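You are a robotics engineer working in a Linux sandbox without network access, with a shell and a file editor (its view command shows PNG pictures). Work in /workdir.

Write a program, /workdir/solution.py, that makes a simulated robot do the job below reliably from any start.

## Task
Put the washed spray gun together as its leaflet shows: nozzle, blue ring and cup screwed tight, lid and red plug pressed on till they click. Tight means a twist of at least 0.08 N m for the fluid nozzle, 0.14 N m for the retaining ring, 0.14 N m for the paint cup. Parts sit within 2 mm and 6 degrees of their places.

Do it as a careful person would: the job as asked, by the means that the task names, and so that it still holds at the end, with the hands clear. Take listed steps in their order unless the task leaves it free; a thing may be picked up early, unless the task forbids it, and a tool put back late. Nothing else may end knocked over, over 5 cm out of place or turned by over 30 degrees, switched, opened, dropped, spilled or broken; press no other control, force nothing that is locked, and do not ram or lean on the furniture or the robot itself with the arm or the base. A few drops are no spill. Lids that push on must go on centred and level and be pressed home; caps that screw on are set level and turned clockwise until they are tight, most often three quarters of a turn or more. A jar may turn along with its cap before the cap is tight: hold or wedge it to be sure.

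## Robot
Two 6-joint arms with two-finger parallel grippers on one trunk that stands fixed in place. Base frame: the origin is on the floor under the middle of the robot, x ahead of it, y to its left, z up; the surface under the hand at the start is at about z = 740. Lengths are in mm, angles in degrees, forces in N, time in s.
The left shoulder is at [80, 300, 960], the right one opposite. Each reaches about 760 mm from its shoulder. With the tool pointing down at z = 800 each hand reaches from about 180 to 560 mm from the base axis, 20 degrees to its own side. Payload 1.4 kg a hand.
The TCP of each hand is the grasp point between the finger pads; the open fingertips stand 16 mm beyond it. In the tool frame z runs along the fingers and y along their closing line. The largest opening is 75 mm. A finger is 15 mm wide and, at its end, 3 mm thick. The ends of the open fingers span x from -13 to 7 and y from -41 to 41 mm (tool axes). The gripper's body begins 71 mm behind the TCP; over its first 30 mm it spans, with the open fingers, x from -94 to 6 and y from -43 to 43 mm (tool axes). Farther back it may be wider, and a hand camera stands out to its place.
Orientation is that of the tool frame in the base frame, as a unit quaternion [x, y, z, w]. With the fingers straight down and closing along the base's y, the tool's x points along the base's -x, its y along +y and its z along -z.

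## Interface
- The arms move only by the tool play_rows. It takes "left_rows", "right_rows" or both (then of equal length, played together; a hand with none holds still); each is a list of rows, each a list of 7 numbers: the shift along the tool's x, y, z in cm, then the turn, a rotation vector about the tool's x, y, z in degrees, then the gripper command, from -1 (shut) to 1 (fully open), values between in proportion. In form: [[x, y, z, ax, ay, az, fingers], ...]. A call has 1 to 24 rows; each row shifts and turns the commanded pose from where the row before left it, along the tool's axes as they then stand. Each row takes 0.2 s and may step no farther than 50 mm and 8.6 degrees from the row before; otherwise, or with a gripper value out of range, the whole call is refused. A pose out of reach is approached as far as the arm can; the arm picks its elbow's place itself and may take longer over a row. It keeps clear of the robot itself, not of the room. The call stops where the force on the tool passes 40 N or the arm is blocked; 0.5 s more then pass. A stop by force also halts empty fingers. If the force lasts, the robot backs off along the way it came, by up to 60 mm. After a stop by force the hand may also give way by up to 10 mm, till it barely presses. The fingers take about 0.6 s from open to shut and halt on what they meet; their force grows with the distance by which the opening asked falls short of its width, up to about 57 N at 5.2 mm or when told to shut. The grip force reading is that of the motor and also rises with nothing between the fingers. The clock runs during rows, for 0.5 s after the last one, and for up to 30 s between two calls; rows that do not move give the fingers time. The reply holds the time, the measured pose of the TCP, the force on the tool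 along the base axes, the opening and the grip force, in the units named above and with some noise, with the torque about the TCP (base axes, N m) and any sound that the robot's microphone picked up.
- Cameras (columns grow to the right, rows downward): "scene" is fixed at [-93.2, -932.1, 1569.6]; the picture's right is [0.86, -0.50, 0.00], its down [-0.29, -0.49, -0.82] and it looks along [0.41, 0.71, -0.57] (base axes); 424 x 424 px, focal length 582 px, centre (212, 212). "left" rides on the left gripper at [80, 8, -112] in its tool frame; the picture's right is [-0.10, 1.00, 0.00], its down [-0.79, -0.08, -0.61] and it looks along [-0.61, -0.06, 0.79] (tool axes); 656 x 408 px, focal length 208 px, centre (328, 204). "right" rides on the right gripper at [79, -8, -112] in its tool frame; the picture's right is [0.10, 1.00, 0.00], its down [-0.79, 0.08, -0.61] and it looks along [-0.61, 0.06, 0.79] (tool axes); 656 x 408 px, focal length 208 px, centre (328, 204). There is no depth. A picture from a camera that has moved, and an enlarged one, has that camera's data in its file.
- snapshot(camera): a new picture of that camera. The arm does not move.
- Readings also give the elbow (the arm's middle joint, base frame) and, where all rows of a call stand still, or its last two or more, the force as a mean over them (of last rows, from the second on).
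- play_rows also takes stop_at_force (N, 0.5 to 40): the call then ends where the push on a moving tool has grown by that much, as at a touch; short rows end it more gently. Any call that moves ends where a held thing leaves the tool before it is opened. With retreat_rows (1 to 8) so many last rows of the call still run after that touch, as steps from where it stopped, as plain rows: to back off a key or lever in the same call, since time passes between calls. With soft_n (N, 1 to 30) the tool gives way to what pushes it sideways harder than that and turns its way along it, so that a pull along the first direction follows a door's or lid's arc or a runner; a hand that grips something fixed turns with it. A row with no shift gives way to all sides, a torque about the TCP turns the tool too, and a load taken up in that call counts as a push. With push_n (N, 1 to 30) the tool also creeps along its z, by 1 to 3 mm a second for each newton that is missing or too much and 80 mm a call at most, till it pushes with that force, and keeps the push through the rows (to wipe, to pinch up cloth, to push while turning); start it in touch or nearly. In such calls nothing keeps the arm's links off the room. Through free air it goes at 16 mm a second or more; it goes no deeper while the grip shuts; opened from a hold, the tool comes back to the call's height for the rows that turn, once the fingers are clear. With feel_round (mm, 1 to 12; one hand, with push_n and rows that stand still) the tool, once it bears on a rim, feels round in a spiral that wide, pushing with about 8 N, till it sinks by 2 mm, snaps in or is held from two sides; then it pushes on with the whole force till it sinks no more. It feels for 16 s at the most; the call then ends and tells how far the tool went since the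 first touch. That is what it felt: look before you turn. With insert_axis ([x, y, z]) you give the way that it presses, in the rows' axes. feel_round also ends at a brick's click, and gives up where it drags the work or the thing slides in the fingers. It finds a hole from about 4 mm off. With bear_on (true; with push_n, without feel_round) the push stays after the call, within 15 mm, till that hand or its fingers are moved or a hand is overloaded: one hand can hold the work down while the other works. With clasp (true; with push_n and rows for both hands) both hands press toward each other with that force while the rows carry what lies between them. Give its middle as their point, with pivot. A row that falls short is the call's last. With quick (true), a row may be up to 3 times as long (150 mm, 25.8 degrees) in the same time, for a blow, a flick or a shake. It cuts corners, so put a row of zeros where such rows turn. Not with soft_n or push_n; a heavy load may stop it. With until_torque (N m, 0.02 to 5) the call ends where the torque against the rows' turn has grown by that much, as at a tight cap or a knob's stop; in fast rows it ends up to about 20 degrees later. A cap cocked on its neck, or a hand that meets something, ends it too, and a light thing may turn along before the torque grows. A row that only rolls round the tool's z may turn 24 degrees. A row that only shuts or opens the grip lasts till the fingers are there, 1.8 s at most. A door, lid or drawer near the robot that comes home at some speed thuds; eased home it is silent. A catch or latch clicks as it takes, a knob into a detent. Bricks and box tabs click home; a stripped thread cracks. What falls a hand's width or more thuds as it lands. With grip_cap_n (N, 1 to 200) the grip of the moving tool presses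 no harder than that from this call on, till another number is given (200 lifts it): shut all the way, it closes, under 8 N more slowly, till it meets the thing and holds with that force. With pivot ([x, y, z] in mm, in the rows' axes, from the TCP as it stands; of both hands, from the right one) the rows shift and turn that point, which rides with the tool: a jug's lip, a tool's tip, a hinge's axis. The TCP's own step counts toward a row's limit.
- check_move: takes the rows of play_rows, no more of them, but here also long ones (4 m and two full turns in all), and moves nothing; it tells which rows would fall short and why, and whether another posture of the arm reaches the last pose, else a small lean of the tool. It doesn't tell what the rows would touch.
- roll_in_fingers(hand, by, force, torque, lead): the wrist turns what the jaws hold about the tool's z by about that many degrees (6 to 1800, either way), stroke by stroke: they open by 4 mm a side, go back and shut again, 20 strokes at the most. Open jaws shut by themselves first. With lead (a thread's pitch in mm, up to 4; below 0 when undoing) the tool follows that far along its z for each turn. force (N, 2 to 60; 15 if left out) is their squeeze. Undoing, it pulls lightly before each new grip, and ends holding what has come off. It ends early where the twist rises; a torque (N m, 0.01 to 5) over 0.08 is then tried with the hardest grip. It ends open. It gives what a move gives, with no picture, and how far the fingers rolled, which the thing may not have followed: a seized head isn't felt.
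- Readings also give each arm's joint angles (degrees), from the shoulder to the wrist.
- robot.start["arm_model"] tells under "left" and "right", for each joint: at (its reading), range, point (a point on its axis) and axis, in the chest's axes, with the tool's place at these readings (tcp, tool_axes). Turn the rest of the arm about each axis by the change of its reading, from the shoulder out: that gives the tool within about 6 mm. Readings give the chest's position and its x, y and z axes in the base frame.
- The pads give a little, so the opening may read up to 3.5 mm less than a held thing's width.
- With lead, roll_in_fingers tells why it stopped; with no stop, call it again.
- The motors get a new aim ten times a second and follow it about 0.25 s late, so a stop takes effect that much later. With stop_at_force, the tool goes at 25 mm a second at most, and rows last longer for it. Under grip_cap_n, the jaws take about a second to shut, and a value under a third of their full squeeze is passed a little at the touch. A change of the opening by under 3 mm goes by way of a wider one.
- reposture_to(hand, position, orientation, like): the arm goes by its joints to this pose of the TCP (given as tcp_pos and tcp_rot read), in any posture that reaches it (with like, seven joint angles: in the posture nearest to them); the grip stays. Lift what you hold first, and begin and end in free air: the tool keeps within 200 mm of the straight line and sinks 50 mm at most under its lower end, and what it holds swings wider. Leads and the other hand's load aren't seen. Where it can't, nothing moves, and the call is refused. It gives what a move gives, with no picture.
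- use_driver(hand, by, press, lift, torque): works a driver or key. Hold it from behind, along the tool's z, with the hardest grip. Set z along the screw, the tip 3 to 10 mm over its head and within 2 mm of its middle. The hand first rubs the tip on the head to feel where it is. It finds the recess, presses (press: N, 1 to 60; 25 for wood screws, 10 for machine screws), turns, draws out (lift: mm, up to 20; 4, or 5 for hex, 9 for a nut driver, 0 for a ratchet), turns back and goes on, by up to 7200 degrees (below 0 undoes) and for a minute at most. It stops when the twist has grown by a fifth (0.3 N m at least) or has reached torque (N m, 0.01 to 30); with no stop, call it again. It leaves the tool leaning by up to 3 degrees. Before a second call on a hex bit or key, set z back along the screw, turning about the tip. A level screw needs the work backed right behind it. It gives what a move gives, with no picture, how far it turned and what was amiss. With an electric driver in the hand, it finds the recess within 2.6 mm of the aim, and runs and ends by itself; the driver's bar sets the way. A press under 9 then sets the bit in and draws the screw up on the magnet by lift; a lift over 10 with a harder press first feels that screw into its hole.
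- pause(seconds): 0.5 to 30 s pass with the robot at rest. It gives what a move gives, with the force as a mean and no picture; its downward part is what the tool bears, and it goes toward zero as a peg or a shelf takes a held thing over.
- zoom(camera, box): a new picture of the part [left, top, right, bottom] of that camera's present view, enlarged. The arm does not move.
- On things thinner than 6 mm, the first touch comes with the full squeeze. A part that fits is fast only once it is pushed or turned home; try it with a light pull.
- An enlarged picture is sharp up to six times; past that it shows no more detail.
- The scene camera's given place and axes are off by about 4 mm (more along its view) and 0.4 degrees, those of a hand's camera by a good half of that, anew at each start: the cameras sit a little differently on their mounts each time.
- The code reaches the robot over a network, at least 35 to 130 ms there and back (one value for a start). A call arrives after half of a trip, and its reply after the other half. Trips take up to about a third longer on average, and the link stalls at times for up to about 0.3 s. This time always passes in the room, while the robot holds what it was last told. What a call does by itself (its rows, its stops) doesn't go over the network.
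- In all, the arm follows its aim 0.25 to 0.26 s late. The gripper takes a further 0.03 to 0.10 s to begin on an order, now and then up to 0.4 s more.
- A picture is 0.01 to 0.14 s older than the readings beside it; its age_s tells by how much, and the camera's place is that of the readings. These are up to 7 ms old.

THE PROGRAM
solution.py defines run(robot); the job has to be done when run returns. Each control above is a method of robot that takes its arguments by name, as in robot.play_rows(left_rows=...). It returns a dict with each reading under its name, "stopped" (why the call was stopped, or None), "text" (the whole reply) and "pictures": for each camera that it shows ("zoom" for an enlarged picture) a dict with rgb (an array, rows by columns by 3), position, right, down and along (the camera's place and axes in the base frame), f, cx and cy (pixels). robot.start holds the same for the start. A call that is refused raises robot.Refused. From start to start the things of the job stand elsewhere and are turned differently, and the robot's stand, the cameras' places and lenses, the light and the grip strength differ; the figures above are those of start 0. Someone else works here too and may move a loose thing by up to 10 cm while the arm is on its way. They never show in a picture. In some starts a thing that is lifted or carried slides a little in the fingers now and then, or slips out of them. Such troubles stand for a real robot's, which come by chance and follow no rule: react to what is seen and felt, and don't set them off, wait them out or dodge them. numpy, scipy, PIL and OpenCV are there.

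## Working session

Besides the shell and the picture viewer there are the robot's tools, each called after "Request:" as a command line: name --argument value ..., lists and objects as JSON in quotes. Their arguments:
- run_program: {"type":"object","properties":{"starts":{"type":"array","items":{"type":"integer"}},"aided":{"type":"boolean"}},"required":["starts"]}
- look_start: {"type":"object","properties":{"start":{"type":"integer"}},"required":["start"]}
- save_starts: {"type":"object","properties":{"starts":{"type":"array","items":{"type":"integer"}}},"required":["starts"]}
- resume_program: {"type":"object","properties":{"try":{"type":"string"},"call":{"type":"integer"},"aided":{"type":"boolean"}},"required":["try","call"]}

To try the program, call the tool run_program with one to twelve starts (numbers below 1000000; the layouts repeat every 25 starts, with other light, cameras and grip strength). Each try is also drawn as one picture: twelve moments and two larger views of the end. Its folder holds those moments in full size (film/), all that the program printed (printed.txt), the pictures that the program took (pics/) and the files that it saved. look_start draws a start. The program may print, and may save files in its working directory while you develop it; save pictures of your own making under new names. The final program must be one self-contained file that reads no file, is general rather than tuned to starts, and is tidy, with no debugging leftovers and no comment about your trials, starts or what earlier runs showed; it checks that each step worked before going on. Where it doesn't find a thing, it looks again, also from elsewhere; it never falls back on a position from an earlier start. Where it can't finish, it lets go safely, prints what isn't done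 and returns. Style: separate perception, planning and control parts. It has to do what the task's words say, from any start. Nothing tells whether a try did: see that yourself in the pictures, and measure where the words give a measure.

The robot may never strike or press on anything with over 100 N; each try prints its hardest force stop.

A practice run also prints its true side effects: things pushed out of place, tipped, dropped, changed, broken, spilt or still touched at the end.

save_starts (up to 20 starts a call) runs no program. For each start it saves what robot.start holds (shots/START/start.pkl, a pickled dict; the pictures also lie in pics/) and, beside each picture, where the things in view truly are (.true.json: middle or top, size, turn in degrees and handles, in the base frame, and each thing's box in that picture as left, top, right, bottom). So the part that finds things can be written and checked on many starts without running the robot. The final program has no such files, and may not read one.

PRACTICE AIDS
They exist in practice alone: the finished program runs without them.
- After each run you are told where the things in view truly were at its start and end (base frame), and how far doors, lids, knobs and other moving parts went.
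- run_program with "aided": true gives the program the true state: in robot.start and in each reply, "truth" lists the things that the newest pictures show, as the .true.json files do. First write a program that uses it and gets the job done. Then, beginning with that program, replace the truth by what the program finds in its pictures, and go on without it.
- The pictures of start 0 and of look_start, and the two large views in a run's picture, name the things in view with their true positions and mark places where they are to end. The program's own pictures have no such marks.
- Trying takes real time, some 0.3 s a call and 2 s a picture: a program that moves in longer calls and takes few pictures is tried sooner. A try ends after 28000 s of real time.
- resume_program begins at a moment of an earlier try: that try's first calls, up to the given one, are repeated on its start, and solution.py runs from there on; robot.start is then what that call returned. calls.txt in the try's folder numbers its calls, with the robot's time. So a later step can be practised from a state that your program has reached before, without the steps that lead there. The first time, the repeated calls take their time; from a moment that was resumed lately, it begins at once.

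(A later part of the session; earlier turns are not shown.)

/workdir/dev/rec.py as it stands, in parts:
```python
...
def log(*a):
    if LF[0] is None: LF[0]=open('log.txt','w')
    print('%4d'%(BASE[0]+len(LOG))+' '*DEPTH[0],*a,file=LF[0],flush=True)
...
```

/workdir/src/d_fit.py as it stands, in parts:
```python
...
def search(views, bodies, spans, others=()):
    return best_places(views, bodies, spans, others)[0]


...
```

```bash
cd /workdir && cat dev/ed.py; for s in 32 33 34 35; do echo "=== $s"; grep -nE "mark|EVENT|!!|SLIP|recover|way_to|spot_fallen|guesses|>>|Error|END" runs/047_start$s/log.txt | cut -c1-230 | tail -60; done | head -230
```

```text
def sub(f,a,b):
    f='/workdir/'+(f if '/' in f else 'src/'+f.replace('.py','')+'.py');s=open(f).read();assert s.count(a)==1,(f,a,s.count(a));open(f,'w').write(s.replace(a,b))
def span(f,a,b,new):
    f='/workdir/'+(f if '/' in f else 'src/'+f.replace('.py','')+'.py');s=open(f).read();assert s.count(a)==1,(f,a,s.count(a));i=s.index(a);j=len(s) if b is None else s.index(b,i+1);open(f,'w').write(s[:i]+new+s[j:])
=== 32
603: 900  way_to_move: [left Grasp(strainer[390.91 -74.29 755.93] y-5.0 t179.1 take -149 lean -34 open 62.0 lift [ 0.   0.  38.2] put 0 span []) Grasp(strainer[322.98   7.8  759.56] y42.0 t90.0 take -47 lean 55 open 62.0 lift [ 0.
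606: 905   !! pick the strainer is not where it was
607: 905  !! TROUBLE strainer the strainer is not where it was
608: 905 recover _ 1
609: 907 == mark strainer call 907 t 1758.3 cpu 311
617: 961    guesses: strainer:389/-73,353/-67,374/-36,389/-73,353/-66,374/-36,393/-112
621: 964    spot_fallen: strainer [389.9  -73.25 734.56] Fit(strainer[391.04 -73.91 755.71] y-5.0 t179.7 s0.66 n349.0) h138 
623: 964  way_to_gun: None
624: 964  way_to_gun: None
625: 964  way_to_gun: None
626: 964  way_to_gun: None
627: 964  way_to_gun: None
628: 964  way_to_gun: None
629: 964  way_to_gun: None
630: 964  way_to_gun: None
631: 964  way_to_gun: None
632: 964  way_to_gun: None
633: 964  way_to_gun: None
634: 964  way_to_gun: None
635: 964  way_to_gun: None
636: 964  way_to_gun: None
637: 964  way_to_gun: None
638: 964  way_to_gun: None
639: 964  way_to_gun: None
640: 964  way_to_gun: None
641: 964  way_to_gun: None
642: 964  way_to_gun: None
643: 964  way_to_gun: None
644: 964  way_to_gun: None
645: 964  way_to_gun: [left Grasp(strainer[322.98   7.8  759.56] y42.0 t90.0 take -48 lean 0 open 62.0 lift [ 0.  0. 55.] put -13 span [-38.  12.])]
646: 964  way_to_move: [left Grasp(strainer[391.04 -73.91 755.71] y-5.0 t179.7 take -148 lean -34 open 62.0 lift [ 0.    0.   37.75] put 0 span []) Grasp(strainer[322.98   7.8  759.56] y42.0 t90.0 take -48 lean 56 open 62.0 lift [
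657:1006  way_to_gun: [left Grasp(strainer[309.66  21.26 733.65] y-0.0 t0.0 take -18 lean 55 open 62.0 lift [ 0.   0.  32.5] put -48 span [-88.  -8.])]
659:1009      >> left hand out of reach, approached as far as the arm can: row 12 (row 12: the arm would meet the robot's body; short by 6.0 mm and 1.0 degrees)
660:1009   !! pick a move was stopped
661:1009  !! TROUBLE strainer a move was stopped
662:1009 recover _ False
663:1010 == mark strainer call 1010 t 1953.2 cpu 345
671:1064    guesses: strainer:308/22,308/22,326/-9,293/54,329/51
675:1067  way_to_gun: [left Grasp(strainer[309.48  21.09 734.  ] y-0.0 t0.0 take -48 lean 50 open 62.0 lift [ 0.   0.  32.5] put -48 span [-78. -18.])]
704:1106 == mark lid call 1106 t None cpu 358
709:1109  way_to_gun: [right Grasp(lid[ 327.81 -256.93  733.59] y-0.0 t0.0 take 9 lean 30 open 69.0 lift [ 0.  0. 44.] put 21 span [-39.  81.])]
726:1140      >> heard: snap
727:1140      >> stopped in row 3 (right hand): it sank and bears again, or is held from two sides
741:1148 == mark plug call 1148 t None cpu 368
746:1151  way_to_gun: [right Grasp(plug[ 612.69 -224.25  740.09] y0.0 t0.0 take 8 lean 35 open 26.0 lift [ 0.   0.  35.1] put 21 span [-39.  81.])]
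752:1173  EVENT dropped plug [ 610.01 -223.84  791.18] 
753:1174  !! TROUBLE plug the part slipped out of the fingers
754:1174 recover _ False
755:1177 == mark plug call 1177 t 2199.9 cpu 372
759:1227    guesses: plug:663/-237,650/-243,690/351,659/-237,715/387,715/308,706/360
766:1231    spot_fallen: plug [ 663.73 -237.46  734.56] Fit(plug[ 671.21 -231.59  741.69] y-53.8 t91.0 s0.78 n224.5) h-143 
768:1231  way_to_gun: None
769:1231  !! Error Traceback (most recent call last):
780:    move = self.way_to_move(self.bench.loose[self.part.name])
784:  File "solution.py", line 2288, in way_to_move
793:TypeError: can't multiply sequence by non-int of type 'numpy.bool'
824:    move = self.way_to_move(self.bench.loose[self.part.name])
828:  File "solution.py", line 2288, in way_to_move
837:TypeError: can't multiply sequence by non-int of type 'numpy.bool'
839:1231 END cpu 390 ['gasket', 'baffle', 'nozzle', 'air cap', 'ring', 'filter', 'cup', 'strainer', 'lid']
=== 33
31:  77 == mark gasket call 77 t None cpu 34
39:  83  way_to_gun: [left Grasp(gasket[450.51 141.98 751.24] y0.0 t0.0 take -22 lean 35 open 45.0 lift [ 0.   0.  31.3] put -41 span [-81.  -1.])]
45:  97  SLIP PLAN [np.str_('filter'), np.str_('cup'), np.str_('plug'), np.str_('gasket')]
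46:  99  EVENT dropped gasket [456.82 137.69 802.57] 
47: 100  !! TROUBLE gasket the part slipped out of the fingers
48: 100 recover _ False
49: 103 == mark gasket call 103 t 175.2 cpu 39
69: 172    guesses: gasket:482/92,457/84,482/92,490/298,594/367,618/375
74: 175  way_to_gun: [left Grasp(gasket[481.41  92.68 734.31] y-0.0 t0.0 take -106 lean 35 open 45.0 lift [ 0.    0.   27.54] put -41 span [-81.  -1.])]
102: 210 == mark baffle call 210 t None cpu 53
111: 217  way_to_gun: [left Grasp(baffle[528.96 170.88 735.74] y-0.0 t0.0 take -15 lean 35 open 45.0 lift [ 0.   0.  31.8] put -41 span [-81.  -1.])]
139: 252 == mark nozzle call 252 t None cpu 61
146: 257  way_to_gun: [left Grasp(nozzle[638.5  208.53 735.27] y33.4 t0.0 take -27 lean 35 open 31.0 lift [ 0.   0.  44.9] put -41 span [-81.  -1.])]
186: 345      >> stopped in row 15 (right hand): the torque grew by the amount asked
188: 349      >> stopped in row 3 (right hand): the torque grew by the amount asked
197: 356 == mark air cap call 356 t None cpu 70
203: 360  way_to_gun: [left Grasp(air cap[635.86 113.21 734.97] y81.5 t0.0 take -38 lean 40 open 40.6 lift [ 0.   0.  53.3] put -29 span [-81.  -1.])]
243: 420 == mark ring call 420 t None cpu 82
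248: 423  way_to_gun: [left Grasp(ring[550.54 106.12 735.04] y-0.0 t0.0 take -42 lean 40 open 56.0 lift [ 0.  0. 45.] put -41 span [-81.  -1.])]
294: 526      >> stopped in row 13 (right hand): the torque grew by the amount asked
296: 530      >> stopped in row 3 (right hand): the torque grew by the amount asked
310: 540 == mark filter call 540 t None cpu 97
323: 551  way_to_gun: [right Grasp(filter[ 530.29 -234.98  746.66] y-0.0 t0.0 take 38 lean 10 open 24.0 lift [ 0.  0. 39.] put 21 span [-49.  91.])]
329: 567  EVENT dropped filter [ 529.11 -230.32  820.79] 
330: 568  !! TROUBLE filter the part slipped out of the fingers
331: 568 recover _ False
332: 571 == mark filter call 571 t 924.9 cpu 101
344: 631    guesses: filter:514/-250,530/-246,534/-261,516/-248,533/-243,487/63,545/-234
351: 635    spot_fallen: filter [ 514.96 -250.04  734.57] Fit(filter[ 532.24 -240.01  763.76] y-57.9 t89.9 s0.69 n217.0) h-148 
353: 635  way_to_gun: None
354: 635  !! Error Traceback (most recent call last):
365:    move = self.way_to_move(self.bench.loose[self.part.name])
369:  File "solution.py", line 2288, in way_to_move
378:TypeError: can't multiply sequence by non-int of type 'numpy.bool'
409:    move = self.way_to_move(self.bench.loose[self.part.name])
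413:  File "solution.py", line 2288, in way_to_move
422:TypeError: can't multiply sequence by non-int of type 'numpy.bool'
424: 635 END cpu 118 ['gasket', 'baffle', 'nozzle', 'air cap', 'ring']
=== 34
20:  69   spot_fallen: ring [547.18  94.04 735.21] Fit(ring[553.45  91.54 736.09] y-11.0 t0.0 s0.67 n502.0) h-109 
37:  82 == mark gasket call 82 t None cpu 50
49:  92  way_to_gun: [left Grasp(gasket[448.56 143.19 751.28] y0.0 t0.0 take -22 lean 35 open 45.0 lift [ 0.   0.  31.3] put -41 span [-81.  -1.])]
55: 104  SLIP PLAN [np.str_('cup'), np.str_('nozzle'), np.str_('filter'), np.str_('gasket')]
56: 106  EVENT dropped gasket [446.3  139.48 789.44] 
57: 107  !! TROUBLE gasket the part slipped out of the fingers
58: 107 recover _ False
59: 110 == mark gasket call 110 t 210.7 cpu 56
77: 177    guesses: gasket:409/144,409/144,488/298,591/367,616/376
82: 180  way_to_gun: [left Grasp(gasket[408.02 144.99 734.77] y0.0 t0.0 take -4 lean 35 open 45.0 lift [ 0.    0.   27.37] put -41 span [-81.  -1.])]
110: 217 == mark baffle call 217 t None cpu 69
117: 222  way_to_gun: [left Grasp(baffle[562.73 235.28 735.27] y0.0 t0.0 take -7 lean 35 open 45.0 lift [ 0.   0.  31.8] put -36 span [-71.  -1.])]
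145: 254 == mark nozzle call 254 t None cpu 76
151: 258  way_to_gun: [left Grasp(nozzle[623.11 104.73 736.23] y29.0 t0.0 take -31 lean 40 open 31.0 lift [ 0.   0.  44.9] put -36 span [-81.   9.])]
157: 274  EVENT dropped nozzle [623.24 107.35 814.27] 
158: 275  !! TROUBLE nozzle the part slipped out of the fingers
159: 275 recover _ False
160: 278 == mark nozzle call 278 t 442.4 cpu 78
176: 343    guesses: nozzle:654/74,473/437,271/-480,342/-156,546/-114,463/302,567/368
181: 348    spot_fallen: nozzle [654.23  74.48 735.21] Fit(nozzle[653.87  70.32 750.88] y-4.8 t123.7 s0.78 n387.5) h87 
183: 348  way_to_gun: None
184: 348  !! Error Traceback (most recent call last):
195:    move = self.way_to_move(self.bench.loose[self.part.name])
199:  File "solution.py", line 2288, in way_to_move
208:TypeError: can't multiply sequence by non-int of type 'numpy.bool'
239:    move = self.way_to_move(self.bench.loose[self.part.name])
243:  File "solution.py", line 2288, in way_to_move
252:TypeError: can't multiply sequence by non-int of type 'numpy.bool'
254: 348 END cpu 111 ['gasket', 'baffle']
=== 35
16:  66   spot_fallen: ring [571.19 223.42 734.59] Fit(ring[572.18 223.29 734.84] y-0.4 t0.0 s0.64 n499.0) h-109 
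34:  79 == mark gasket call 79 t None cpu 48
46:  89  way_to_gun: [left Grasp(gasket[450.28 142.33 751.48] y0.0 t0.0 take -22 lean 35 open 45.0 lift [ 0.   0.  31.3] put -41 span [-81.  -1.])]
52: 100  SLIP PLAN [np.str_('filter'), np.str_('air cap'), np.str_('plug'), np.str_('lid')]
77: 125 == mark baffle call 125 t None cpu 57
87: 133  way_to_gun: [left Grasp(baffle[511.92 227.05 735.13] y-0.0 t0.0 take -9 lean 35 open 45.0 lift [ 0.   0.  31.8] put -41 span [-81.  -1.])]
115: 167 == mark nozzle call 167 t None cpu 64
122: 172  way_to_gun: [left Grasp(nozzle[379.12 233.91 736.05] y20.9 t0.0 take -39 lean 35 open 31.0 lift [ 0.   0.  44.9] put -41 span [-81.  -1.])]
160: 252      >> stopped in row 13 (right hand): the torque grew by the amount asked
162: 256      >> stopped in row 3 (right hand): the torque grew by the amount asked
171: 263 == mark air cap call 263 t None cpu 73
177: 267  way_to_gun: [left Grasp(air cap[641.12 101.89 733.88] y54.6 t0.0 take -39 lean 40 open 40.6 lift [ 0.   0.  53.3] put -3 span [-81.  -1.])]
183: 280  EVENT dropped air cap [635.14 105.48 809.87] 
184: 281  !! TROUBLE air cap the part slipped out of the fingers
185: 281 recover _ False
186: 284 == mark air cap call 284 t 499.3 cpu 76
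202: 349    guesses: air cap:667/76,450/140,513/-15,666/76,544/-234,448/139,595/298
207: 354    spot_fallen: air cap [667.49  76.39 734.59] Fit(air cap[668.38  77.28 734.96] y47.9 t0.0 s0.59 n402.5) h-121 
209: 354  way_to_gun: [left Grasp(air cap[669.04  76.13 734.06] y48.6 t0.0 take -30 lean 50 open 40.6 lift [ 0.   0.  53.3] put 11 span [-101.   19.])]
216: 367   EVENT slip ['']
217: 367      >> stopped in row 6 (left hand): the held thing left the tool
218: 367   !! bring a move was stopped
219: 367  !! TROUBLE air cap a move was stopped
220: 367 recover _ 1
222: 368   !! lay_down the part slipped out of the fingers
223: 368  !! recover the part slipped out of the fingers
224: 368 == mark air cap call 368 t 663.5 cpu 123
240: 433    guesses: air cap:541/-93,450/139,543/-93,543/-235,448/137,503/-293
245: 437    spot_fallen: air cap [541.96 -93.49 734.59] Fit(air cap[ 537.34 -106.41  752.25] y162.4 t97.1 s0.66 n357.0) h72 
247: 437  way_to_gun: None
248: 437  !! Error Traceback (most recent call last):
259:    move = self.way_to_move(self.bench.loose[self.part.name])
263:  File "solution.py", line 2288, in way_to_move
272:TypeError: can't multiply sequence by non-int of type 'numpy.bool'
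303:    move = self.way_to_move(self.bench.loose[self.part.name])
307:  File "solution.py", line 2288, in way_to_move
316:TypeError: can't multiply sequence by non-int of type 'numpy.bool'
318: 437 END cpu 166 ['gasket', 'baffle', 'nozzle']
```

```bash
cd /workdir && grep -A3 "left the tool" runs/0*/log.txt | cut -c1-200 | head -120; sed -n 305,321p src/m_control.py
```

```text
runs/034_start11/log.txt: 190      >> stopped in row 6 (left hand): the held thing left the tool
runs/034_start11/log.txt- 190   !! pick the part slipped out of the fingers
runs/034_start11/log.txt- 190  !! TROUBLE nozzle the part slipped out of the fingers
runs/034_start11/log.txt- 191 == mark nozzle call 191 t 315.7 cpu 98
--
runs/035_start10/log.txt: 241      >> stopped in row 4 (right hand): the held thing left the tool
runs/035_start10/log.txt- 245   stroke: asked -120 turned -119 False end F[-4.2, -4.6, -0.3] T0.04 op17.9 TRUE 475 -60 913 y-69 t0
runs/035_start10/log.txt- 248      >> stopped in row 13 (right hand): the torque grew by the amount asked
runs/035_start10/log.txt- 249   stroke: asked -120 turned -63 True end F[1.0, 0.9, -0.6] T0.0 op18.2 TRUE 475 -60 913 y-131 t0
--
runs/041_start77/log.txt: 508      >> stopped in row 1 (left hand): the held thing left the tool
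runs/041_start77/log.txt- 508   !! bring the part slipped out of the fingers
runs/041_start77/log.txt- 508  !! TROUBLE ring the part slipped out of the fingers
runs/041_start77/log.txt- 508 recover _ 1
--
runs/045_start45/log.txt: 204      >> stopped in row 6 (left hand): the held thing left the tool
runs/045_start45/log.txt- 204   !! pick the part slipped out of the fingers
runs/045_start45/log.txt- 204  !! TROUBLE nozzle the part slipped out of the fingers
runs/045_start45/log.txt- 204 recover _ False
--
runs/045_start45/log.txt: 325      >> stopped in row 5 (left hand): the held thing left the tool
runs/045_start45/log.txt- 325   !! pick the part slipped out of the fingers
runs/045_start45/log.txt- 325  !! TROUBLE nozzle the part slipped out of the fingers
runs/045_start45/log.txt- 325 recover _ 1
--
runs/047_start35/log.txt: 367      >> stopped in row 6 (left hand): the held thing left the tool
runs/047_start35/log.txt- 367   !! bring a move was stopped
runs/047_start35/log.txt- 367  !! TROUBLE air cap a move was stopped
runs/047_start35/log.txt- 367 recover _ 1
        load = [body_obstacle(other.held)] if other.load else []
        return Planner(arm, self.bench.obstacles(without) + arm_obstacles(other, other.q) + load)

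    def travel(self, arm, goal):
        """Takes the arm on a free way to a pose or to joint angles."""
        planner = self.planner(arm)
        path = planner.path(planner.angles(goal) if isinstance(goal, Pose) else goal)
        if path is None:
            raise Trouble("there is no free way")
        if arm.go_joints(path, planner.paces(path)):
            raise Trouble("a move was stopped")

    def rest(self, arm):
        arm.model.trim = np.zeros(3)
        q = self.planner(arm).rest_angles()
        if np.abs(q - arm.q).max() > 3:
            self.travel(arm, q)
```

```bash
cd /workdir && sed -n 585,680p runs/047_start32/log.txt | grep -v "way_to_gun: None" | cut -c1-260; sed -n 200,226p runs/047_start35/log.txt | cut -c1-260
```

```text
 900  way_to_gun: [left Grasp(strainer[322.98   7.8  759.56] y42.0 t90.0 take -48 lean 0 open 62.0 lift [ 0.  0. 55.] put -13 span [-38.  12.])]
 900  way_to_move: [left Grasp(strainer[390.91 -74.29 755.93] y-5.0 t179.1 take -149 lean -34 open 62.0 lift [ 0.   0.  38.2] put 0 span []) Grasp(strainer[322.98   7.8  759.56] y42.0 t90.0 take -47 lean 55 open 62.0 lift [ 0.    0.   58.56] put 0 span [])]
 900  pick left Grasp(strainer[390.91 -74.29 755.93] y-5.0 t179.1 take -149 lean -34 open 62.0 lift [ 0.   0.  38.2] put 0 span [])
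 905   spot_part: strainer left guess [390.91 -74.29 755.93] -> NONE (Fit(strainer[391.36 -73.56 754.16] y3.0 t177.5 s0.41 n322) c0.53) 
 905   !! pick the strainer is not where it was
 905  !! TROUBLE strainer the strainer is not where it was
 905 recover _ 1
 907 == mark strainer call 907 t 1758.3 cpu 311
 907 MOUNT strainer 2
 907  survey 2
 957   find_parts _
 958    aim_camera: right True heading 8 dist 240
 959    spot_part: plug right guess [ 612.69 -224.25  740.09] -> [ 0.12 -0.92  0.18] y0 s0.78 n157 c0.91 
 960    aim_camera: right True heading 9 dist 240
 961    spot_part: lid right guess [ 327.81 -256.93  733.59] -> [-0.34 -0.16 -0.22] y0 s0.88 n536 c0.90 
 961    guesses: strainer:389/-73,353/-67,374/-36,389/-73,353/-66,374/-36,393/-112
 962    spot_part: strainer right guess [389.9  -73.25 734.56] -> NONE (Fit(strainer[388.85 -76.28 733.24] y-0.0 t0.0 s0.33 n499) c0.90) 
 963    aim_camera: right True heading -5 dist 239
 964    spot_part: strainer right guess [389.9  -73.25 734.56] -> NONE (Fit(strainer[386.23 -73.85 734.11] y0.0 t0.0 s0.28 n471) c0.90) 
 964    spot_fallen: strainer [389.9  -73.25 734.56] Fit(strainer[391.04 -73.91 755.71] y-5.0 t179.7 s0.66 n349.0) h138 
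 964   find_parts: clutter [ 513 -445  570   72   30] [447 142  49  49   8] [487 369  63  32  18] [584 450 249  57  30] [494 300  28  58  18] [ 533 -271  139   76   22] [603 298  31  61  18] [602 370  58  30  21] [ 615 -225   46   49   12] [702 294  46  61  21
 964  way_to_gun: [left Grasp(strainer[322.98   7.8  759.56] y42.0 t90.0 take -48 lean 0 open 62.0 lift [ 0.  0. 55.] put -13 span [-38.  12.])]
 964  way_to_move: [left Grasp(strainer[391.04 -73.91 755.71] y-5.0 t179.7 take -148 lean -34 open 62.0 lift [ 0.    0.   37.75] put 0 span []) Grasp(strainer[322.98   7.8  759.56] y42.0 t90.0 take -48 lean 56 open 62.0 lift [ 0.    0.   58.59] put 0 span [])]
 964  pick left Grasp(strainer[391.04 -73.91 755.71] y-5.0 t179.7 take -148 lean -34 open 62.0 lift [ 0.    0.   37.75] put 0 span [])
 969   spot_part: strainer left guess [391.04 -73.91 755.71] -> [ 0.16  0.21 -1.6 ] y-13 s0.42 n322 c0.41 
 977   spot_part: strainer left guess [391.2  -73.7  754.11] -> [ 0.45  0.51 -2.4 ] y-13 s0.43 n322 c0.41 
 987   settle: miss [-0.39  0.64 -1.74] F[-4.  -4.9  9.2]
 988   take: op49.4 F[-7.9  3.1  9.7]
 990  pick: None [-75.21  71.07 -58.13] tilt [ 0.28 -3.31] F[ 0.1  0.2 -2.3] T0.03 op49.4 
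 990  lay_down Grasp(strainer[322.98   7.8  759.56] y42.0 t90.0 take -48 lean 56 open 62.0 lift [ 0.    0.   58.59] put 0 span [])
1003  lay_down: None  F[-0.1  0.7 -2.1] T0.03 op62.4 
1005  aim_camera: right True heading 47 dist 241
1006  spot_part: strainer right guess [332.65  -3.68 734.56] -> [-22.99  24.94  -0.9 ] y-0 s0.74 n465 c0.87 
1006  way_to_gun: [left Grasp(strainer[309.66  21.26 733.65] y-0.0 t0.0 take -18 lean 55 open 62.0 lift [ 0.   0.  32.5] put -48 span [-88.  -8.])]
1006  pick left Grasp(strainer[309.66  21.26 733.65] y-0.0 t0.0 take -18 lean 55 open 62.0 lift [ 0.   0.  32.5] put -48 span [-88.  -8.])
1009      >> left hand out of reach, approached as far as the arm can: row 12 (row 12: the arm would meet the robot's body; short by 6.0 mm and 1.0 degrees)
1009   !! pick a move was stopped
1009  !! TROUBLE strainer a move was stopped
1009 recover _ False
1010 == mark strainer call 1010 t 1953.2 cpu 345
1010 MOUNT strainer 3
1010  survey 3
1060   find_parts _
1061    aim_camera: right True heading 8 dist 241
1062    spot_part: plug right guess [ 612.69 -224.25  740.09] -> [-0.33 -0.26  0.19] y0 s0.79 n157 c0.90 
1063    aim_camera: right True heading 9 dist 238
1064    spot_part: lid right guess [ 327.81 -256.93  733.59] -> [ 0.24 -0.17 -0.2 ] y-0 s0.87 n536 c0.90 
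1064    guesses: strainer:308/22,308/22,326/-9,293/54,329/51
1066    aim_camera: left True heading -48 dist 240
1067    spot_part: strainer left guess [308.66  22.01 734.56] -> [ 0.82 -0.92 -0.56] y-0 s0.71 n465 c0.88 
1067   find_parts: clutter [ 513 -444  570   75   30] [248 420  16  16   9] [449 142  49  52   8] [488 370  31  64  18] [494 300  28  58  18] [585 450 246  57  30] [ 533 -271  133   76   22] [603 300  28  61  18] [600 369  28  61  21] [ 615 -225   46   49   12
1067  way_to_gun: [left Grasp(strainer[309.48  21.09 734.  ] y-0.0 t0.0 take -48 lean 50 open 62.0 lift [ 0.   0.  32.5] put -48 span [-78. -18.])]
1067  pick left Grasp(strainer[309.48  21.09 734.  ] y-0.0 t0.0 take -48 lean 50 open 62.0 lift [ 0.   0.  32.5] put -48 span [-78. -18.])
1070   spot_part: strainer left guess [309.48  21.09 734.  ] -> [-0.09 -0.67  0.38] y-0 s0.86 n493 c0.77 
1074   spot_part: strainer left guess [309.39  20.42 734.38] -> [-0.55 -0.75  0.21] y-0 s0.86 n471 c0.77 
1075   take: op49.2 F[-0.3 -0.1 -0.5]
1077  pick: None [-157.93  164.24  -77.93] tilt [0.09 0.01] F[ 1.4  0.  -3. ] T-0.01 op49.2 
 348    aim_camera: right True heading -4 dist 240
 349    spot_part: lid right guess [ 439.33 -324.84  733.62] -> [-0.19  0.3   0.21] y0 s0.86 n537 c0.90 
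 349    guesses: air cap:667/76,450/140,513/-15,666/76,544/-234,448/139,595/298
 351    aim_camera: left True heading -20 dist 240
 352    spot_part: air cap left guess [667.49  76.39 734.59] -> [ 2.26  0.46 -0.86] y48 s0.59 n402 c0.86 
 353    aim_camera: left True heading -60 dist 240
 354    spot_part: air cap left guess [667.49  76.39 734.59] -> [ 1.55 -0.26 -0.53] y49 s0.61 n402 c0.85 
 354    spot_fallen: air cap [667.49  76.39 734.59] Fit(air cap[668.38  77.28 734.96] y47.9 t0.0 s0.59 n402.5) h-121 
 354   find_parts: clutter [ 513 -447  570   69   30] [249 421  13  19   9] [450 142  49  49   8] [492 370  31  61  18] [587 450 249  57  30] [495 300  28  55  18] [ 537 -273  136   79   22] [602 372  28  58  18] [605 300  28  58  18] [ 618 -225   46   49   12
 354  way_to_gun: [left Grasp(air cap[669.04  76.13 734.06] y48.6 t0.0 take -30 lean 50 open 40.6 lift [ 0.   0.  53.3] put 11 span [-101.   19.])]
 354  pick left Grasp(air cap[669.04  76.13 734.06] y48.6 t0.0 take -30 lean 50 open 40.6 lift [ 0.   0.  53.3] put 11 span [-101.   19.])
 357   spot_part: air cap left guess [669.04  76.13 734.06] -> [ 0.14 -0.12 -0.34] y47 s0.72 n402 c0.82 
 362   spot_part: air cap left guess [669.18  76.01 733.72] -> [ 0.2  -0.67  0.32] y56 s0.75 n351 c0.82 
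 364   take: op31.1 F[-3.8  1.6  0.1]
 366  pick: None [ 198.7   134.29 -112.82] tilt [ 0.16 -0.02] line 34.6 F[ 7.9 -3.6 -1.7] T-0.02 op31.1 
 366  bring
 367   EVENT slip ['']
 367      >> stopped in row 6 (left hand): the held thing left the tool
 367   !! bring a move was stopped
 367  !! TROUBLE air cap a move was stopped
 367 recover _ 1
 367  lay_down Grasp(air cap[669.04  76.13 734.06] y48.6 t0.0 take -30 lean 50 open 40.6 lift [ 0.   0.  53.3] put 11 span [-101.   19.])
 368   !! lay_down the part slipped out of the fingers
 368  !! recover the part slipped out of the fingers
 368 == mark air cap call 368 t 663.5 cpu 123
 368 MOUNT air cap 2
 368  survey 2
```

```bash
cd /workdir && cat > dev/takes.py <<'EOF'
import glob,re,collections,numpy as np,sys
D=collections.defaultdict(list)
for f in sorted(glob.glob('runs/0*/log.txt')):
    cur=None
    for l in open(f):
        m=re.search(r' pick (\w+) Grasp\(([a-z ]+)\[.*? t([\d.]+) take (-?\d+) lean (-?\d+)',l)
        if m: cur=(m[2],float(m[3])>20,int(m[5]))
        m=re.search(r'take: op([\d.]+)',l)
        if m and cur: D[cur[:2]].append((float(m[1]),f[5:-8],cur[2]));cur=None
for k,v in D.items():
    o=np.array([x[0] for x in v]);med=np.median(o)
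    print(k,len(v),'med',med,'pct',np.percentile(o,[0,10,90,100]).round(1),[x for x in v if abs(x[0]-med)>1.0])
EOF
python3 dev/takes.py
```

```text
('gasket', False) 48 med 32.05 pct [31.3 31.9 32.2 32.3] []
('baffle', False) 48 med 31.8 pct [31.2 31.3 32.2 32.2] []
('nozzle', False) 52 med 18.3 pct [18.1 18.2 18.4 18.5] []
('air cap', False) 48 med 28.0 pct [27.6 27.7 28.2 31.3] [(31.3, '047_start33', 40), (31.1, '047_start35', 50)]
('ring', False) 48 med 42.25 pct [41.4 41.8 42.7 42.9] []
('filter', False) 47 med 10.9 pct [10.6 10.8 11.  11.2] []
('cup', False) 42 med 49.1 pct [48.2 48.4 49.3 49.6] []
('strainer', False) 42 med 49.0 pct [47.7 47.9 49.3 49.4] [(47.9, '039_start28', 40), (47.8, '040_start50', 30), (47.9, '040_start51', 30), (47.7, '040_start58', 30), (47.8, '042_start12', 30), (47.8, '044_start19', 50), (47.9, '044_start20', 35), (47.9, '045_start49', 30)]
('lid', False) 37 med 55.7 pct [54.6 54.7 56.  56.2] [(54.6, '040_start55', 30), (54.6, '040_start61', 30), (54.6, '045_start29', 30)]
('plug', False) 42 med 12.8 pct [12.5 12.6 12.9 13. ] []
('air cap', True) 2 med 30.85 pct [27.5 28.2 33.5 34.2] [(34.2, '041_start76', -30), (27.5, '041_start76', -7)]
('nozzle', True) 3 med 21.0 pct [14.8 16.  21.1 21.1] [(14.8, '045_start45', 1)]
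('ring', True) 3 med 42.8 pct [42.4 42.5 43.  43. ] []
('strainer', True) 1 med 49.4 pct [49.4 49.4 49.4 49.4] []
```

```bash
cd /workdir && cat src/f_survey.py src/g_close.py
```

```text
# =====================================================================================
# Perception: where things stand on the table
# =====================================================================================

COLOURS = {     # usual tones and their spread
    "white": ((0.0, -0.04, 0.7), (0.05, 0.06, 0.25)),
    "black": ((-0.03, 0.02, -0.8), (0.06, 0.06, 0.35)),
    "steel": ((-0.04, -0.03, -0.25), (0.07, 0.09, 0.45)),
    "yellow": ((0.2, -0.95, -0.4), (0.1, 0.3, 0.5)),
    "blue": ((-0.65, 0.45, -0.9), (0.3, 0.2, 0.6)),
    "green": ((-0.65, -0.4, -0.4), (0.25, 0.15, 0.5)),
    "red": ((0.95, -0.12, -0.35), (0.3, 0.15, 0.4)),
}
WOOD = ((0.18, -0.3, -0.05), (0.08, 0.12, 0.35))


def colour_shares(view, palette, names):
    """For each named colour and each pixel, how surely it has that colour; 'table' names the bare table."""
    colours = cv2.GaussianBlur(palette.tones(view), (0, 0), float(np.clip(view.f / 500, 0.6, 1.5)))

    def likeness(usual, spread):
        return np.exp(-0.5 * (((colours - np.float32(usual)) / np.float32(spread)) ** 2).sum(2))

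    bare, wood = likeness(palette.table + [0, 0, -0.1], (0.05, 0.05, 0.25)), likeness(*WOOD)
    likes = [None if name == "table" else likeness(*COLOURS[name]) for name in names]
    return [bare / (bare + 0.05) if like is None else like / (like + bare + wood + 0.05) for like in likes]


class Volume:
    """The space over the table in cells, each with the share of the views that see each colour through it."""

    def __init__(self, views, palettes, table, names, grid, height):
        self.grid, self.table = grid, table
        self.heights = np.arange(grid.cell / 2, height, grid.cell)
        sums = np.zeros((len(names) + 1, len(self.heights), *grid.shape), np.float32)
        for view in views:
            free = np.float32(~hand_mask(view, 4))
            images = [free * share for share in colour_shares(view, palettes[view.hand], names)] + [free]
            nearness = np.float32(view.f / 208 * 300 ** 2 / (((grid.places - view.camera.p[:2]) ** 2).sum(2) + (view.camera.p[2] - table) ** 2))
            for first in range(0, len(images), 4):
                group = np.dstack(images[first:first + 4])
                for n, height in enumerate(self.heights):
                    laid = grid.lay(view, group, table + height).reshape(*grid.shape, -1)
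                    sums[first:first + 4, n] += np.moveaxis(laid, 2, 0) * nearness
        self.seen = sums[-1]
        self.unseen = self.seen[1] < 0.5
        sums[:-1] /= self.seen + 0.1
        self.shares = dict(zip(names, sums[:-1]))

    def slab(self, colour, low, high):
        layers = np.abs(self.heights - (low + high) / 2) <= max(high - low, self.grid.cell) / 2
        return self.shares[colour][layers].mean(0) if layers.any() else np.zeros(self.grid.shape, np.float32)

    def blob_scores(self, blob, foot):
        """How well a blob of one colour, and no more of that colour round it, fits at each cell, with its foot at this height."""
        size = int((blob.radius + 14) / self.grid.cell)
        offsets = (np.indices((2 * size + 1,) * 2) - size) * self.grid.cell
        radii, quarters = np.hypot(*offsets), np.round(np.arctan2(*offsets) / (np.pi / 2)) % 4

        def mean(slab, where):
            return cv2.filter2D(slab, -1, where / where.sum())

        body = (radii >= blob.hole) & (radii <= blob.radius)
        shell = (radii > blob.radius + 6) & (radii < blob.radius + 14)
        slab = self.slab(blob.colour, foot + blob.low, foot + blob.high)
        above = self.slab(blob.colour, foot + blob.high + 8, foot + blob.high + 20)
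        around = [mean(slab, shell & (quarters == n)) for n in range(4)] + [mean(above, body)]
        return mean(slab, body) - 0.5 * np.mean(around, 0) - 0.5 * np.max(around, 0)

    def gains(self, earlier):
        """The same space with only what has come into it since an earlier look."""
        volume = copy.copy(self)
        volume.shares = {name: np.maximum(share - earlier.shares[name], 0) for name, share in self.shares.items()}
        return volume

    def candidates(self, looks, taken=False, count=4):
        """The likeliest places of the foot of a thing, as (score, place), the best first.

        looks: the blobs that it may show, each with a height for its foot. taken: cells that something else explains.
        """
        scores = np.array([self.blob_scores(*look) for look in looks])
        best, found = scores.max(0) - 0.3 * taken, []
        for _ in range(count):
            cell = np.unravel_index(best.argmax(), best.shape)
            apart = np.linalg.norm(self.grid.places - self.grid.places[cell], axis=2)
            weights = np.maximum(best - best[cell] + 0.1 * abs(best[cell]) + 1e-6, 0) * (apart < 8)
            place = np.tensordot(weights, self.grid.places) / weights.sum()
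            blob, foot = looks[scores[:, cell[0], cell[1]].argmax()]
            found.append((float(best[cell]), np.array([*place, self.table + foot])))
            best[apart < blob.radius + 10] = -1
        return found

    def gun_candidates(self, count=4):
        """The likeliest tops of the gun's head and inlet, as (score, head, inlet), the best first."""
        aside, higher = INLET_FROM_HEAD
        columns, found = self.blob_scores(HEAD_BLOB, HEAD_HEIGHT), []
        for score, inlet in self.candidates([(INLET_BLOB, HEAD_HEIGHT + higher + off) for off in range(-6, 7, 3)], count=2 * count):
            ring = np.abs(np.linalg.norm(self.grid.places - inlet[:2], axis=2) - aside) < 5
            cell = np.unravel_index(np.where(ring, columns, -1).argmax(), ring.shape)
            head = np.array([*self.grid.places[cell], self.table + HEAD_HEIGHT])
            found.append((score + columns[cell], head, np.array([*inlet[:2], head[2] + higher])))
        return sorted(found, key=lambda entry: -entry[0])[:count]

    def hidden(self):
        """The cells through which hardly any view sees the bare table."""
        return (self.shares["table"] < 0.15) & (self.seen > 0.5)

    def covered(self, obstacles, margin, heights=(10,)):
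        """The cells over which, at one of these heights, an obstacle is within the margin."""
        cells = np.zeros(self.grid.shape, bool)
        for obstacle, height in itertools.product(obstacles, heights):
            points = np.dstack([self.grid.places, np.full(self.grid.shape, self.table + height)]).reshape(-1, 3)
            cells |= Room([obstacle]).distance(points).reshape(self.grid.shape) < margin
        return cells

    def guesses(self, parts, taken):
        """For each part, the places where it may stand, the likeliest first. taken: cells that something else explains."""
        hidden = np.pad(np.uint8(self.hidden()[1]), 20, mode="edge")
        large = cv2.dilate(cv2.erode(hidden, np.ones((27, 27), np.uint8)), np.ones((39, 39), np.uint8))[20:-20, 20:-20] > 0
        taken, found = taken | large, {}
        for part in sorted(parts, key=lambda p: (p.blob.colour == "steel", -p.blob.radius)):
            found[part.name] = [place for _, place in self.candidates(part.looks, taken)]
            taken = taken | (np.linalg.norm(self.grid.places - found[part.name][0][:2], axis=2) < part.shape.radius + 3)
        return found

    def clutter(self, explained, holders):
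        """Boxes round whatever else hides the table from all sides. Those round these holders get their heights."""
        hidden = self.hidden()
        footprint = cv2.morphologyEx(np.uint8(hidden[1] & ~explained), cv2.MORPH_OPEN, np.ones((3, 3), np.uint8))
        count, labels = cv2.connectedComponents(footprint)
        boxes = []
        for cells in (labels == n for n in range(1, count)):
            middle, size, yaw = cv2.minAreaRect(np.float32(self.grid.places[cells]))
            known = [h.shape.top for h in holders if np.linalg.norm(self.grid.places[cells] - h.pose.p[:2], axis=1).min() < 25]
            height = max(known, default=min(30, self.grid.cell * np.cumprod(hidden[:, cells].mean(1) > 0.5).sum()))
            if cells.sum() >= 20 and np.prod(size) < 2 * cells.sum() * self.grid.cell ** 2:
                x, y = np.array(size) / 2 + 2
                boxes.append(block(upright([*middle, self.table], yaw), (-x, x), (-y, y), (0, height)))
        return boxes


def find_boards(points, table):
    """Slabs round the flat things, such as leaflets, on which many of these points lie."""
    points, boards = points[points[:, 2] > table + 10], []
    chance = np.random.default_rng(0)
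    while len(points) > 25:
        trios = points[chance.integers(len(points), size=(300, 3))]
        normals = unit(np.cross(trios[:, 1] - trios[:, 0], trios[:, 2] - trios[:, 0]) + 1e-9)
        near = np.abs(normals @ points.T - (normals * trios[:, 0]).sum(1)[:, None]) < 3
        on = near[near.sum(1).argmax()]
        groups = connected_components(np.linalg.norm(points[on, None] - points[on], axis=2) < 70)[1]
        on[on] = groups == np.bincount(groups).argmax()
        if on.sum() < 25:
            break
        middle = points[on].mean(0)
        normal = np.linalg.svd(points[on] - middle, full_matrices=False)[2][2]
        level = unit(np.cross(UP, normal))
        frame = Pose(middle, np.array([level, np.cross(normal, level), normal]).T)
        local = frame.into(points[on])
        low, high = local.min(0) - [15, 30, 2], local.max(0) + [15, 30, 2]
        boards.append(block(frame, *zip(low, high)))
        points = points[Room(boards[-1:]).distance(points) > 10]
    return boards


# =====================================================================================
# Perception: close looks
# =====================================================================================

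FAIR_SUPPORT = 0.42     # the share of an outline that has to lie on edges
GOOD_SUPPORT = 0.56     # the share that leaves no doubt


def colour_match(view, palette, part, body, others):
    """The share of the part's bulk that has its colour."""
    blob, angles = body.lies and part.side or part.blob, np.radians(np.arange(0, 360, 20))
    points = body.pose.out([(r * np.cos(a), r * np.sin(a), z) for a in angles
                            for r in np.linspace(max(blob.hole, blob.radius / 2), blob.radius, 3) for z in np.linspace(blob.low, blob.high, 4)])
    points = points[in_sight(view, points, others)]
    if len(points) < 10:
        return 0.0
    return float(sample(colour_shares(view, palette, [blob.colour])[0], view.project(points)[0][None]).mean())


def disc(place, radius, height):
    return Body(Shape([(0, 0), (radius, 0), (radius, height), (0, height)], rims=()), upright(place))


def straightened(body):
    """The body upright, if it nearly is."""
    return body.turned(swing(body.axis, UP)) if body.tilt < 6 else body


def in_holder(part, body, table):
    return bool(part.holder) and not body.lies and body.pose.p[2] > table + part.holder[0] / 2


def spot_part(view, palette, part, guess, span, table, others):
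    """The fit of the part where it rests much as the guess does, and within the span of it; or None."""
    if in_holder(part, guess, table):
        others = others + [disc([*guess.pose.p[:2], table], 40, part.holder[1])]
    body = search([view], guess.turns(UP, (0, -8, 8)) if guess.lies else guess.spins(), (span, span, 0), others)
    if np.linalg.norm(body.middle - guess.middle) > 5:      # its outline is another there
        body = search([view], [body], (span / 2, span / 2, 0), others)
    tilt = 3 if guess.tilt > 1 or in_holder(part, guess, table) else 0
    fit = refine([view], body, [2, 2, 1, tilt, tilt, 5], others)
    if fit.support < FAIR_SUPPORT or fit.count < 60 or span > 4 and colour_match(view, palette, part, fit.body, others) < 0.25:
        return None
    return replace(fit, body=straightened(fit.body))


def resting_bodies(part, place):
    """The part with its middle over a place on the table, in all the ways in which it may stand, lean or lie."""
    standing = Body(part.shape, upright(place))
    bodies = [standing.turned(tilt * level_way(heading)) for tilt in range(0, 46 if part.flat else 181, 15)
              for heading in np.linspace(0, 360, 1 + int(30 * np.sin(tilt * RAD)), endpoint=False)]
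    return [spun for body in bodies for spun in body.shifted(UP * (place[2] - body.lowest)).spins(max(part.shape.period / 5, 20))]


def spot_fallen(views, palettes, part, place, span, others):
    """The fit of the part near a place on the table, however it has come to rest, from views from two sides; or None."""
    fits, span = [], span + 3 + part.shape.reach / 4
    for body in best_places(views, resting_bodies(part, place), (span, span, 24), others, fineness=11)[:12]:
        for step, fineness in ((7, 16), (4, 22), (2, 28)):
            trials = [near for axis in np.eye(3) for near in body.turns(axis, (-step, step))] + body.spins(15)
            body = best_places(views, trials, (step * max(part.shape.reach / 35, 0.6),) * 3, others, fineness)[0]
        body = refine(views, body, [2, 2, 2, 6, 6, 8], others, reach=2.0).body
        singly = [refine([view], body, [1, 1, 1, 2, 2, 3], others) for view in views]
        support, count = np.mean([(fit.support, fit.count) for fit in singly], 0)
        colour = np.mean([colour_match(view, palettes[view.hand], part, body, others) for view in views])
        sunk, ray = max(place[2] - body.lowest, 0), np.mean([view.camera.p for view in views], 0) - body.middle
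        if support > FAIR_SUPPORT and count > 60 and colour > 0.25 and sunk < 7:
            fits.append(Fit(straightened(body.shifted(ray * sunk / ray[2])), support, count))
    return max(fits, key=lambda fit: fit.support, default=None)


def spot_place(views, shape, guess):
    """A place on the gun, from views on both sides of it."""
    body = search(views, [Body(shape, upright(guess))], (16, 16, 10))
    fits = [refine([view], search([view], [body], (2, 2, 2)), [1, 1, 1, 0, 0, 0]) for view in views]
    middles = np.array([fit.body.middle for fit in fits])
    rays = unit(middles - [view.camera.p for view in views])
    firm = np.eye(3) - 0.97 * rays[:, :, None] * rays[:, None]
    middle = np.linalg.solve(firm.sum(0), (firm @ middles[..., None]).sum(0))[:, 0]
    return Fit(Body(shape, upright(middle - shape.middle)), min(fit.support for fit in fits), min(fit.count for fit in fits))


def anchor(view, place, span, others):
    """Shifts the view, across its line of sight, so that it shows the place where that is known to be. Returns the shift, or None."""
    ray = unit(place.middle - view.camera.p)
    across = np.eye(3) - np.outer(ray, ray)
    found = search([view], [place], (span,) * 3, others)
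    fit = refine([view], place.shifted(across @ (found.pose.p - place.pose.p)), [1, 1, 1, 0, 0, 0], others, reach=1.0)
    if fit.support < FAIR_SUPPORT or fit.count < 40:
        return None
    shift = across @ (place.pose.p - fit.body.pose.p)
    view.camera, view.tool = view.camera.shifted(shift), view.tool.shifted(shift)
    return shift


def relate(views, trials, spans, others):
    """Fits a part that is about as one of the trial bodies, most likely as the first."""
    fits = [refine(views, body, [2, 2, 2, 3, 3, 5], others, reach=2.0) for body in (trials[0], search(views, trials, spans, others))]
    return fits[1] if fits[1].support > fits[0].support + 0.03 else fits[0]
```

```bash
cd /workdir && sed -n 197,243p runs/047_start33/log.txt | cut -c1-220; grep -h -B4 "take: op2[78]" runs/04[4567]*/log.txt | grep -E "pick.*air cap" | cut -c1-150
```

```text
 356 == mark air cap call 356 t None cpu 70
 356 MOUNT air cap 0
 356  all_in_place [635.86 113.21 734.97]
 358   aim_camera: left True heading -18 dist 279
 359   spot_part: air cap left guess [635.86 113.21 734.97] -> [-1.86 -1.26 -1.03] y82 s0.77 n404 c0.83 
 360   spot_part: ring left guess [550.54 106.12 735.04] -> [-2.04 -0.77  0.34] y-0 s0.70 n502 c0.72 
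 360  way_to_gun: [left Grasp(air cap[635.86 113.21 734.97] y81.5 t0.0 take -38 lean 40 open 40.6 lift [ 0.   0.  53.3] put -29 span [-81.  -1.])]
 360  pick left Grasp(air cap[635.86 113.21 734.97] y81.5 t0.0 take -38 lean 40 open 40.6 lift [ 0.   0.  53.3] put -29 span [-81.  -1.])
 363   spot_part: air cap left guess [635.86 113.21 734.97] -> [-1.26  0.52 -0.86] y81 s0.74 n400 c0.79 
 367   spot_part: air cap left guess [634.6  113.72 734.11] -> [ 0.32  0.13 -0.18] y82 s0.85 n392 c0.79 
 371   take: op31.3 F[ 1.5 -0.8 -0.7]
 373  pick: None [ 164.8   173.1  -113.08] tilt [ 0.23 -0.11] line 8.5 F[ 0.9 -0.6 -1.7] T-0.01 op27.3 
 373  bring
 376   aim_camera: right True heading 30 dist 331
 377   anchor: left [-0.84 -0.09 -0.91] span 5.5 s0.65 n639
 378   anchor: right [-0.35  0.99  0.42] span 6.0 s0.53 n655
 378   relate: air cap [-4.22  2.34 34.45] tilt [-1.91  0.04] line 1.0 moved [-0.21  1.14  1.12] s0.35 n478 
 379   aim_camera: right True heading 11 dist 328
 381   anchor: right [-0.19  0.73 -0.11] span 4.7 s0.53 n663
 381   relate: air cap [-8.37  2.95 21.22] tilt [0.39 0.08] line 10.5 moved [ -4.33   1.66 -12.13] s0.60 n663 
 382  bring: None [ 0.07 -0.58 19.86] tilt [0.03 0.24] line 0.1 F[-4.2  4.5 -2. ] T-0.01 op27.3 
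 382  set_on
 382   line_up 7
 390    anchor: left [0.87 1.8  0.18] span 2.8 s0.62 n572
 391    relate: air cap [1.35 1.84 5.99] tilt [-0.5  -0.17] line 0.9 moved [ 0.5  -0.23 -0.35] s0.59 n667 
 397    anchor: left [ 0.33 -0.38  0.68] span 2.1 s0.62 n589
 398    relate: air cap [-0.38 -0.55  7.88] tilt [0.45 0.05] line -0.0 moved [-0.67  0.28  0.28] s0.59 n674 
 398   line_up: None [-0.38 -0.55  7.88] tilt [0.45 0.05] line -0.0 F[-3.8  3.9 -2.8] T-0.03 op27.3 
 406   lower: None [ 0.67 -0.78 -7.98] tilt [-0.19  0.31] line -0.1 F[ 1.8 -3.1  6.2] T0.05 op27.3 
 407   anchor: left [-0.05 -0.13 -0.  ] span 2.4 s0.62 n426
 408   relate: air cap [ 0.53 -0.96 -8.33] tilt [0.02 0.31] line -0.0 moved [-0.07  0.03  0.07] s0.62 n597 
 408  set_on: None [ 0.53 -0.96 -8.33] tilt [0.02 0.31] line -0.0 F[ 1.8 -3.1  6.2] T0.05 op27.3 
 411  let_go: None  F[-3.7  4.6 -2. ] T0.03 op40.5 
 411  is_seated
 412   aim_camera: right True heading 41 dist 332
 413   anchor: left [ 0.03  0.33 -0.11] span 2.8 s0.61 n411
 414   anchor: right [ 0.8  -0.73  0.3 ] span 6.0 s0.52 n441
 414   relate: air cap [ 0.14 -0.37 -7.94] tilt [ 0.06 -0.14] line 0.6 moved [ 0.14 -0.37  0.16] s0.58 n794 
 414  is_seated: True  F[-3.7  4.6 -2. ] T0.03 op40.5 
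 416  aim_camera: right True heading 21 dist 241
 416  is_seated
 418   aim_camera: left True heading -41 dist 330
 419   anchor: right [-0.14  0.31 -0.04] span 4.6 s0.54 n435
 420   anchor: left [-0.49 -0.96  0.61] span 6.0 s0.69 n443
 420   relate: air cap [-0.12 -0.29 -7.98] tilt [ 0.03 -0.36] line 0.2 moved [-0.12 -0.29  0.12] s0.60 n795 
 420  is_seated: True  F[-0.6 -1.9 -1.7] T0.04 op4.1 
 420 == mark ring call 420 t None cpu 82
 346  pick left Grasp(air cap[561.34  97.76 734.88] y69.9 t0.0 take -62 lean 40 open 40.6 lift [ 0.   0.  53.3] put -41 span [-81.  -1.])
 273  pick left Grasp(air cap[593.19  76.2  733.51] y118.0 t0.0 take -33 lean 40 open 40.6 lift [ 0.   0.  53.3] put -61 span [-81.  -1.])
 291  pick left Grasp(air cap[520.91 118.83 734.44] y91.7 t0.0 take -51 lean 40 open 40.6 lift [ 0.   0.  53.3] put -53 span [-81.  -1.])
 358  pick left Grasp(air cap[595.3   20.85 735.35] y73.8 t0.0 take -58 lean 40 open 40.6 lift [ 0.   0.  53.3] put -41 span [-81.  -1.])
 309  pick left Grasp(air cap[566.27  96.25 734.64] y79.9 t0.0 take -52 lean 40 open 40.6 lift [ 0.   0.  53.3] put -41 span [-81.  -1.])
 348  pick right Grasp(air cap[592.76 -62.55 734.08] y104.1 t0.0 take 74 lean 45 open 40.6 lift [ 0.   0.  53.3] put 60 span [-51.  89.])
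 289  pick right Grasp(air cap[601.65 -48.81 736.76] y57.3 t0.0 take -35 lean 50 open 40.6 lift [ 0.   0.  53.3] put -2 span [-51.  89.])
 304  pick left Grasp(air cap[513.61 124.21 735.82] y-120.1 t0.0 take -61 lean 40 open 40.6 lift [ 0.   0.  53.3] put -31 span [-81.  -1.])
 286  pick left Grasp(air cap[597.27 106.45 735.11] y116.8 t0.0 take -20 lean 40 open 40.6 lift [ 0.   0.  53.3] put -46 span [-81.   9.])
 373  pick left Grasp(air cap[629.31 114.77 733.21] y80.4 t0.0 take -38 lean 40 open 40.6 lift [ 0.   0.  53.3] put -29 span [-81.  -1.])
 274  pick left Grasp(air cap[525.95 143.08 736.28] y103.6 t0.0 take -29 lean 40 open 40.6 lift [ 0.   0.  53.3] put -42 span [-82.  -2.])
 509  pick left Grasp(air cap[593.33  77.38 733.38] y120.3 t0.0 take -33 lean 40 open 40.6 lift [ 0.   0.  53.3] put -63 span [-81.  -1.])
 319  pick left Grasp(air cap[516.34 150.44 736.14] y65.0 t0.0 take -58 lean 40 open 40.6 lift [ 0.   0.  53.3] put -33 span [-81.  -1.])
 382  pick right Grasp(air cap[592.67 -62.2  734.18] y103.3 t0.0 take 74 lean 40 open 40.6 lift [ 0.   0.  53.3] put 61 span [-51.  89.])
 275  pick right Grasp(air cap[601.27 -49.8  734.63] y59.1 t0.0 take -35 lean 50 open 40.6 lift [ 0.   0.  53.3] put -4 span [-51.  89.])
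 119 pick left Grasp(air cap[604.56  89.71 732.67] y77.4 t0.0 take -41 lean 35 open 40.6 lift [ 0.   0.  53.3] put -28 span [-81.  -1.])
 105 pick left Grasp(air cap[564.47 128.92 733.  ] y99.9 t0.0 take -29 lean 35 open 40.6 lift [ 0.   0.  53.3] put -39 span [-81.  -1.])
 123 pick left Grasp(air cap[646.46  76.27 735.74] y76.3 t0.0 take -21 lean 45 open 40.6 lift [ 0.   0.  53.3] put -7 span [-91.   9.])
 137 pick left Grasp(air cap[557.73 116.47 734.43] y52.1 t0.0 take -70 lean 40 open 40.6 lift [ 0.   0.  53.3] put -32 span [-72.  -2.])
 269  pick left Grasp(air cap[562.97  13.75 733.89] y62.1 t0.0 take -80 lean 40 open 40.6 lift [ 0.   0.  53.3] put -52 span [-81.  -1.])
 357  pick left Grasp(air cap[566.35  10.38 734.05] y61.9 t0.0 take -80 lean 40 open 40.6 lift [ 0.   0.  53.3] put -52 span [-81.  -1.])
 267  pick left Grasp(air cap[641.12 101.89 733.88] y54.6 t0.0 take -39 lean 40 open 40.6 lift [ 0.   0.  53.3] put -3 span [-81.  -1.])
```

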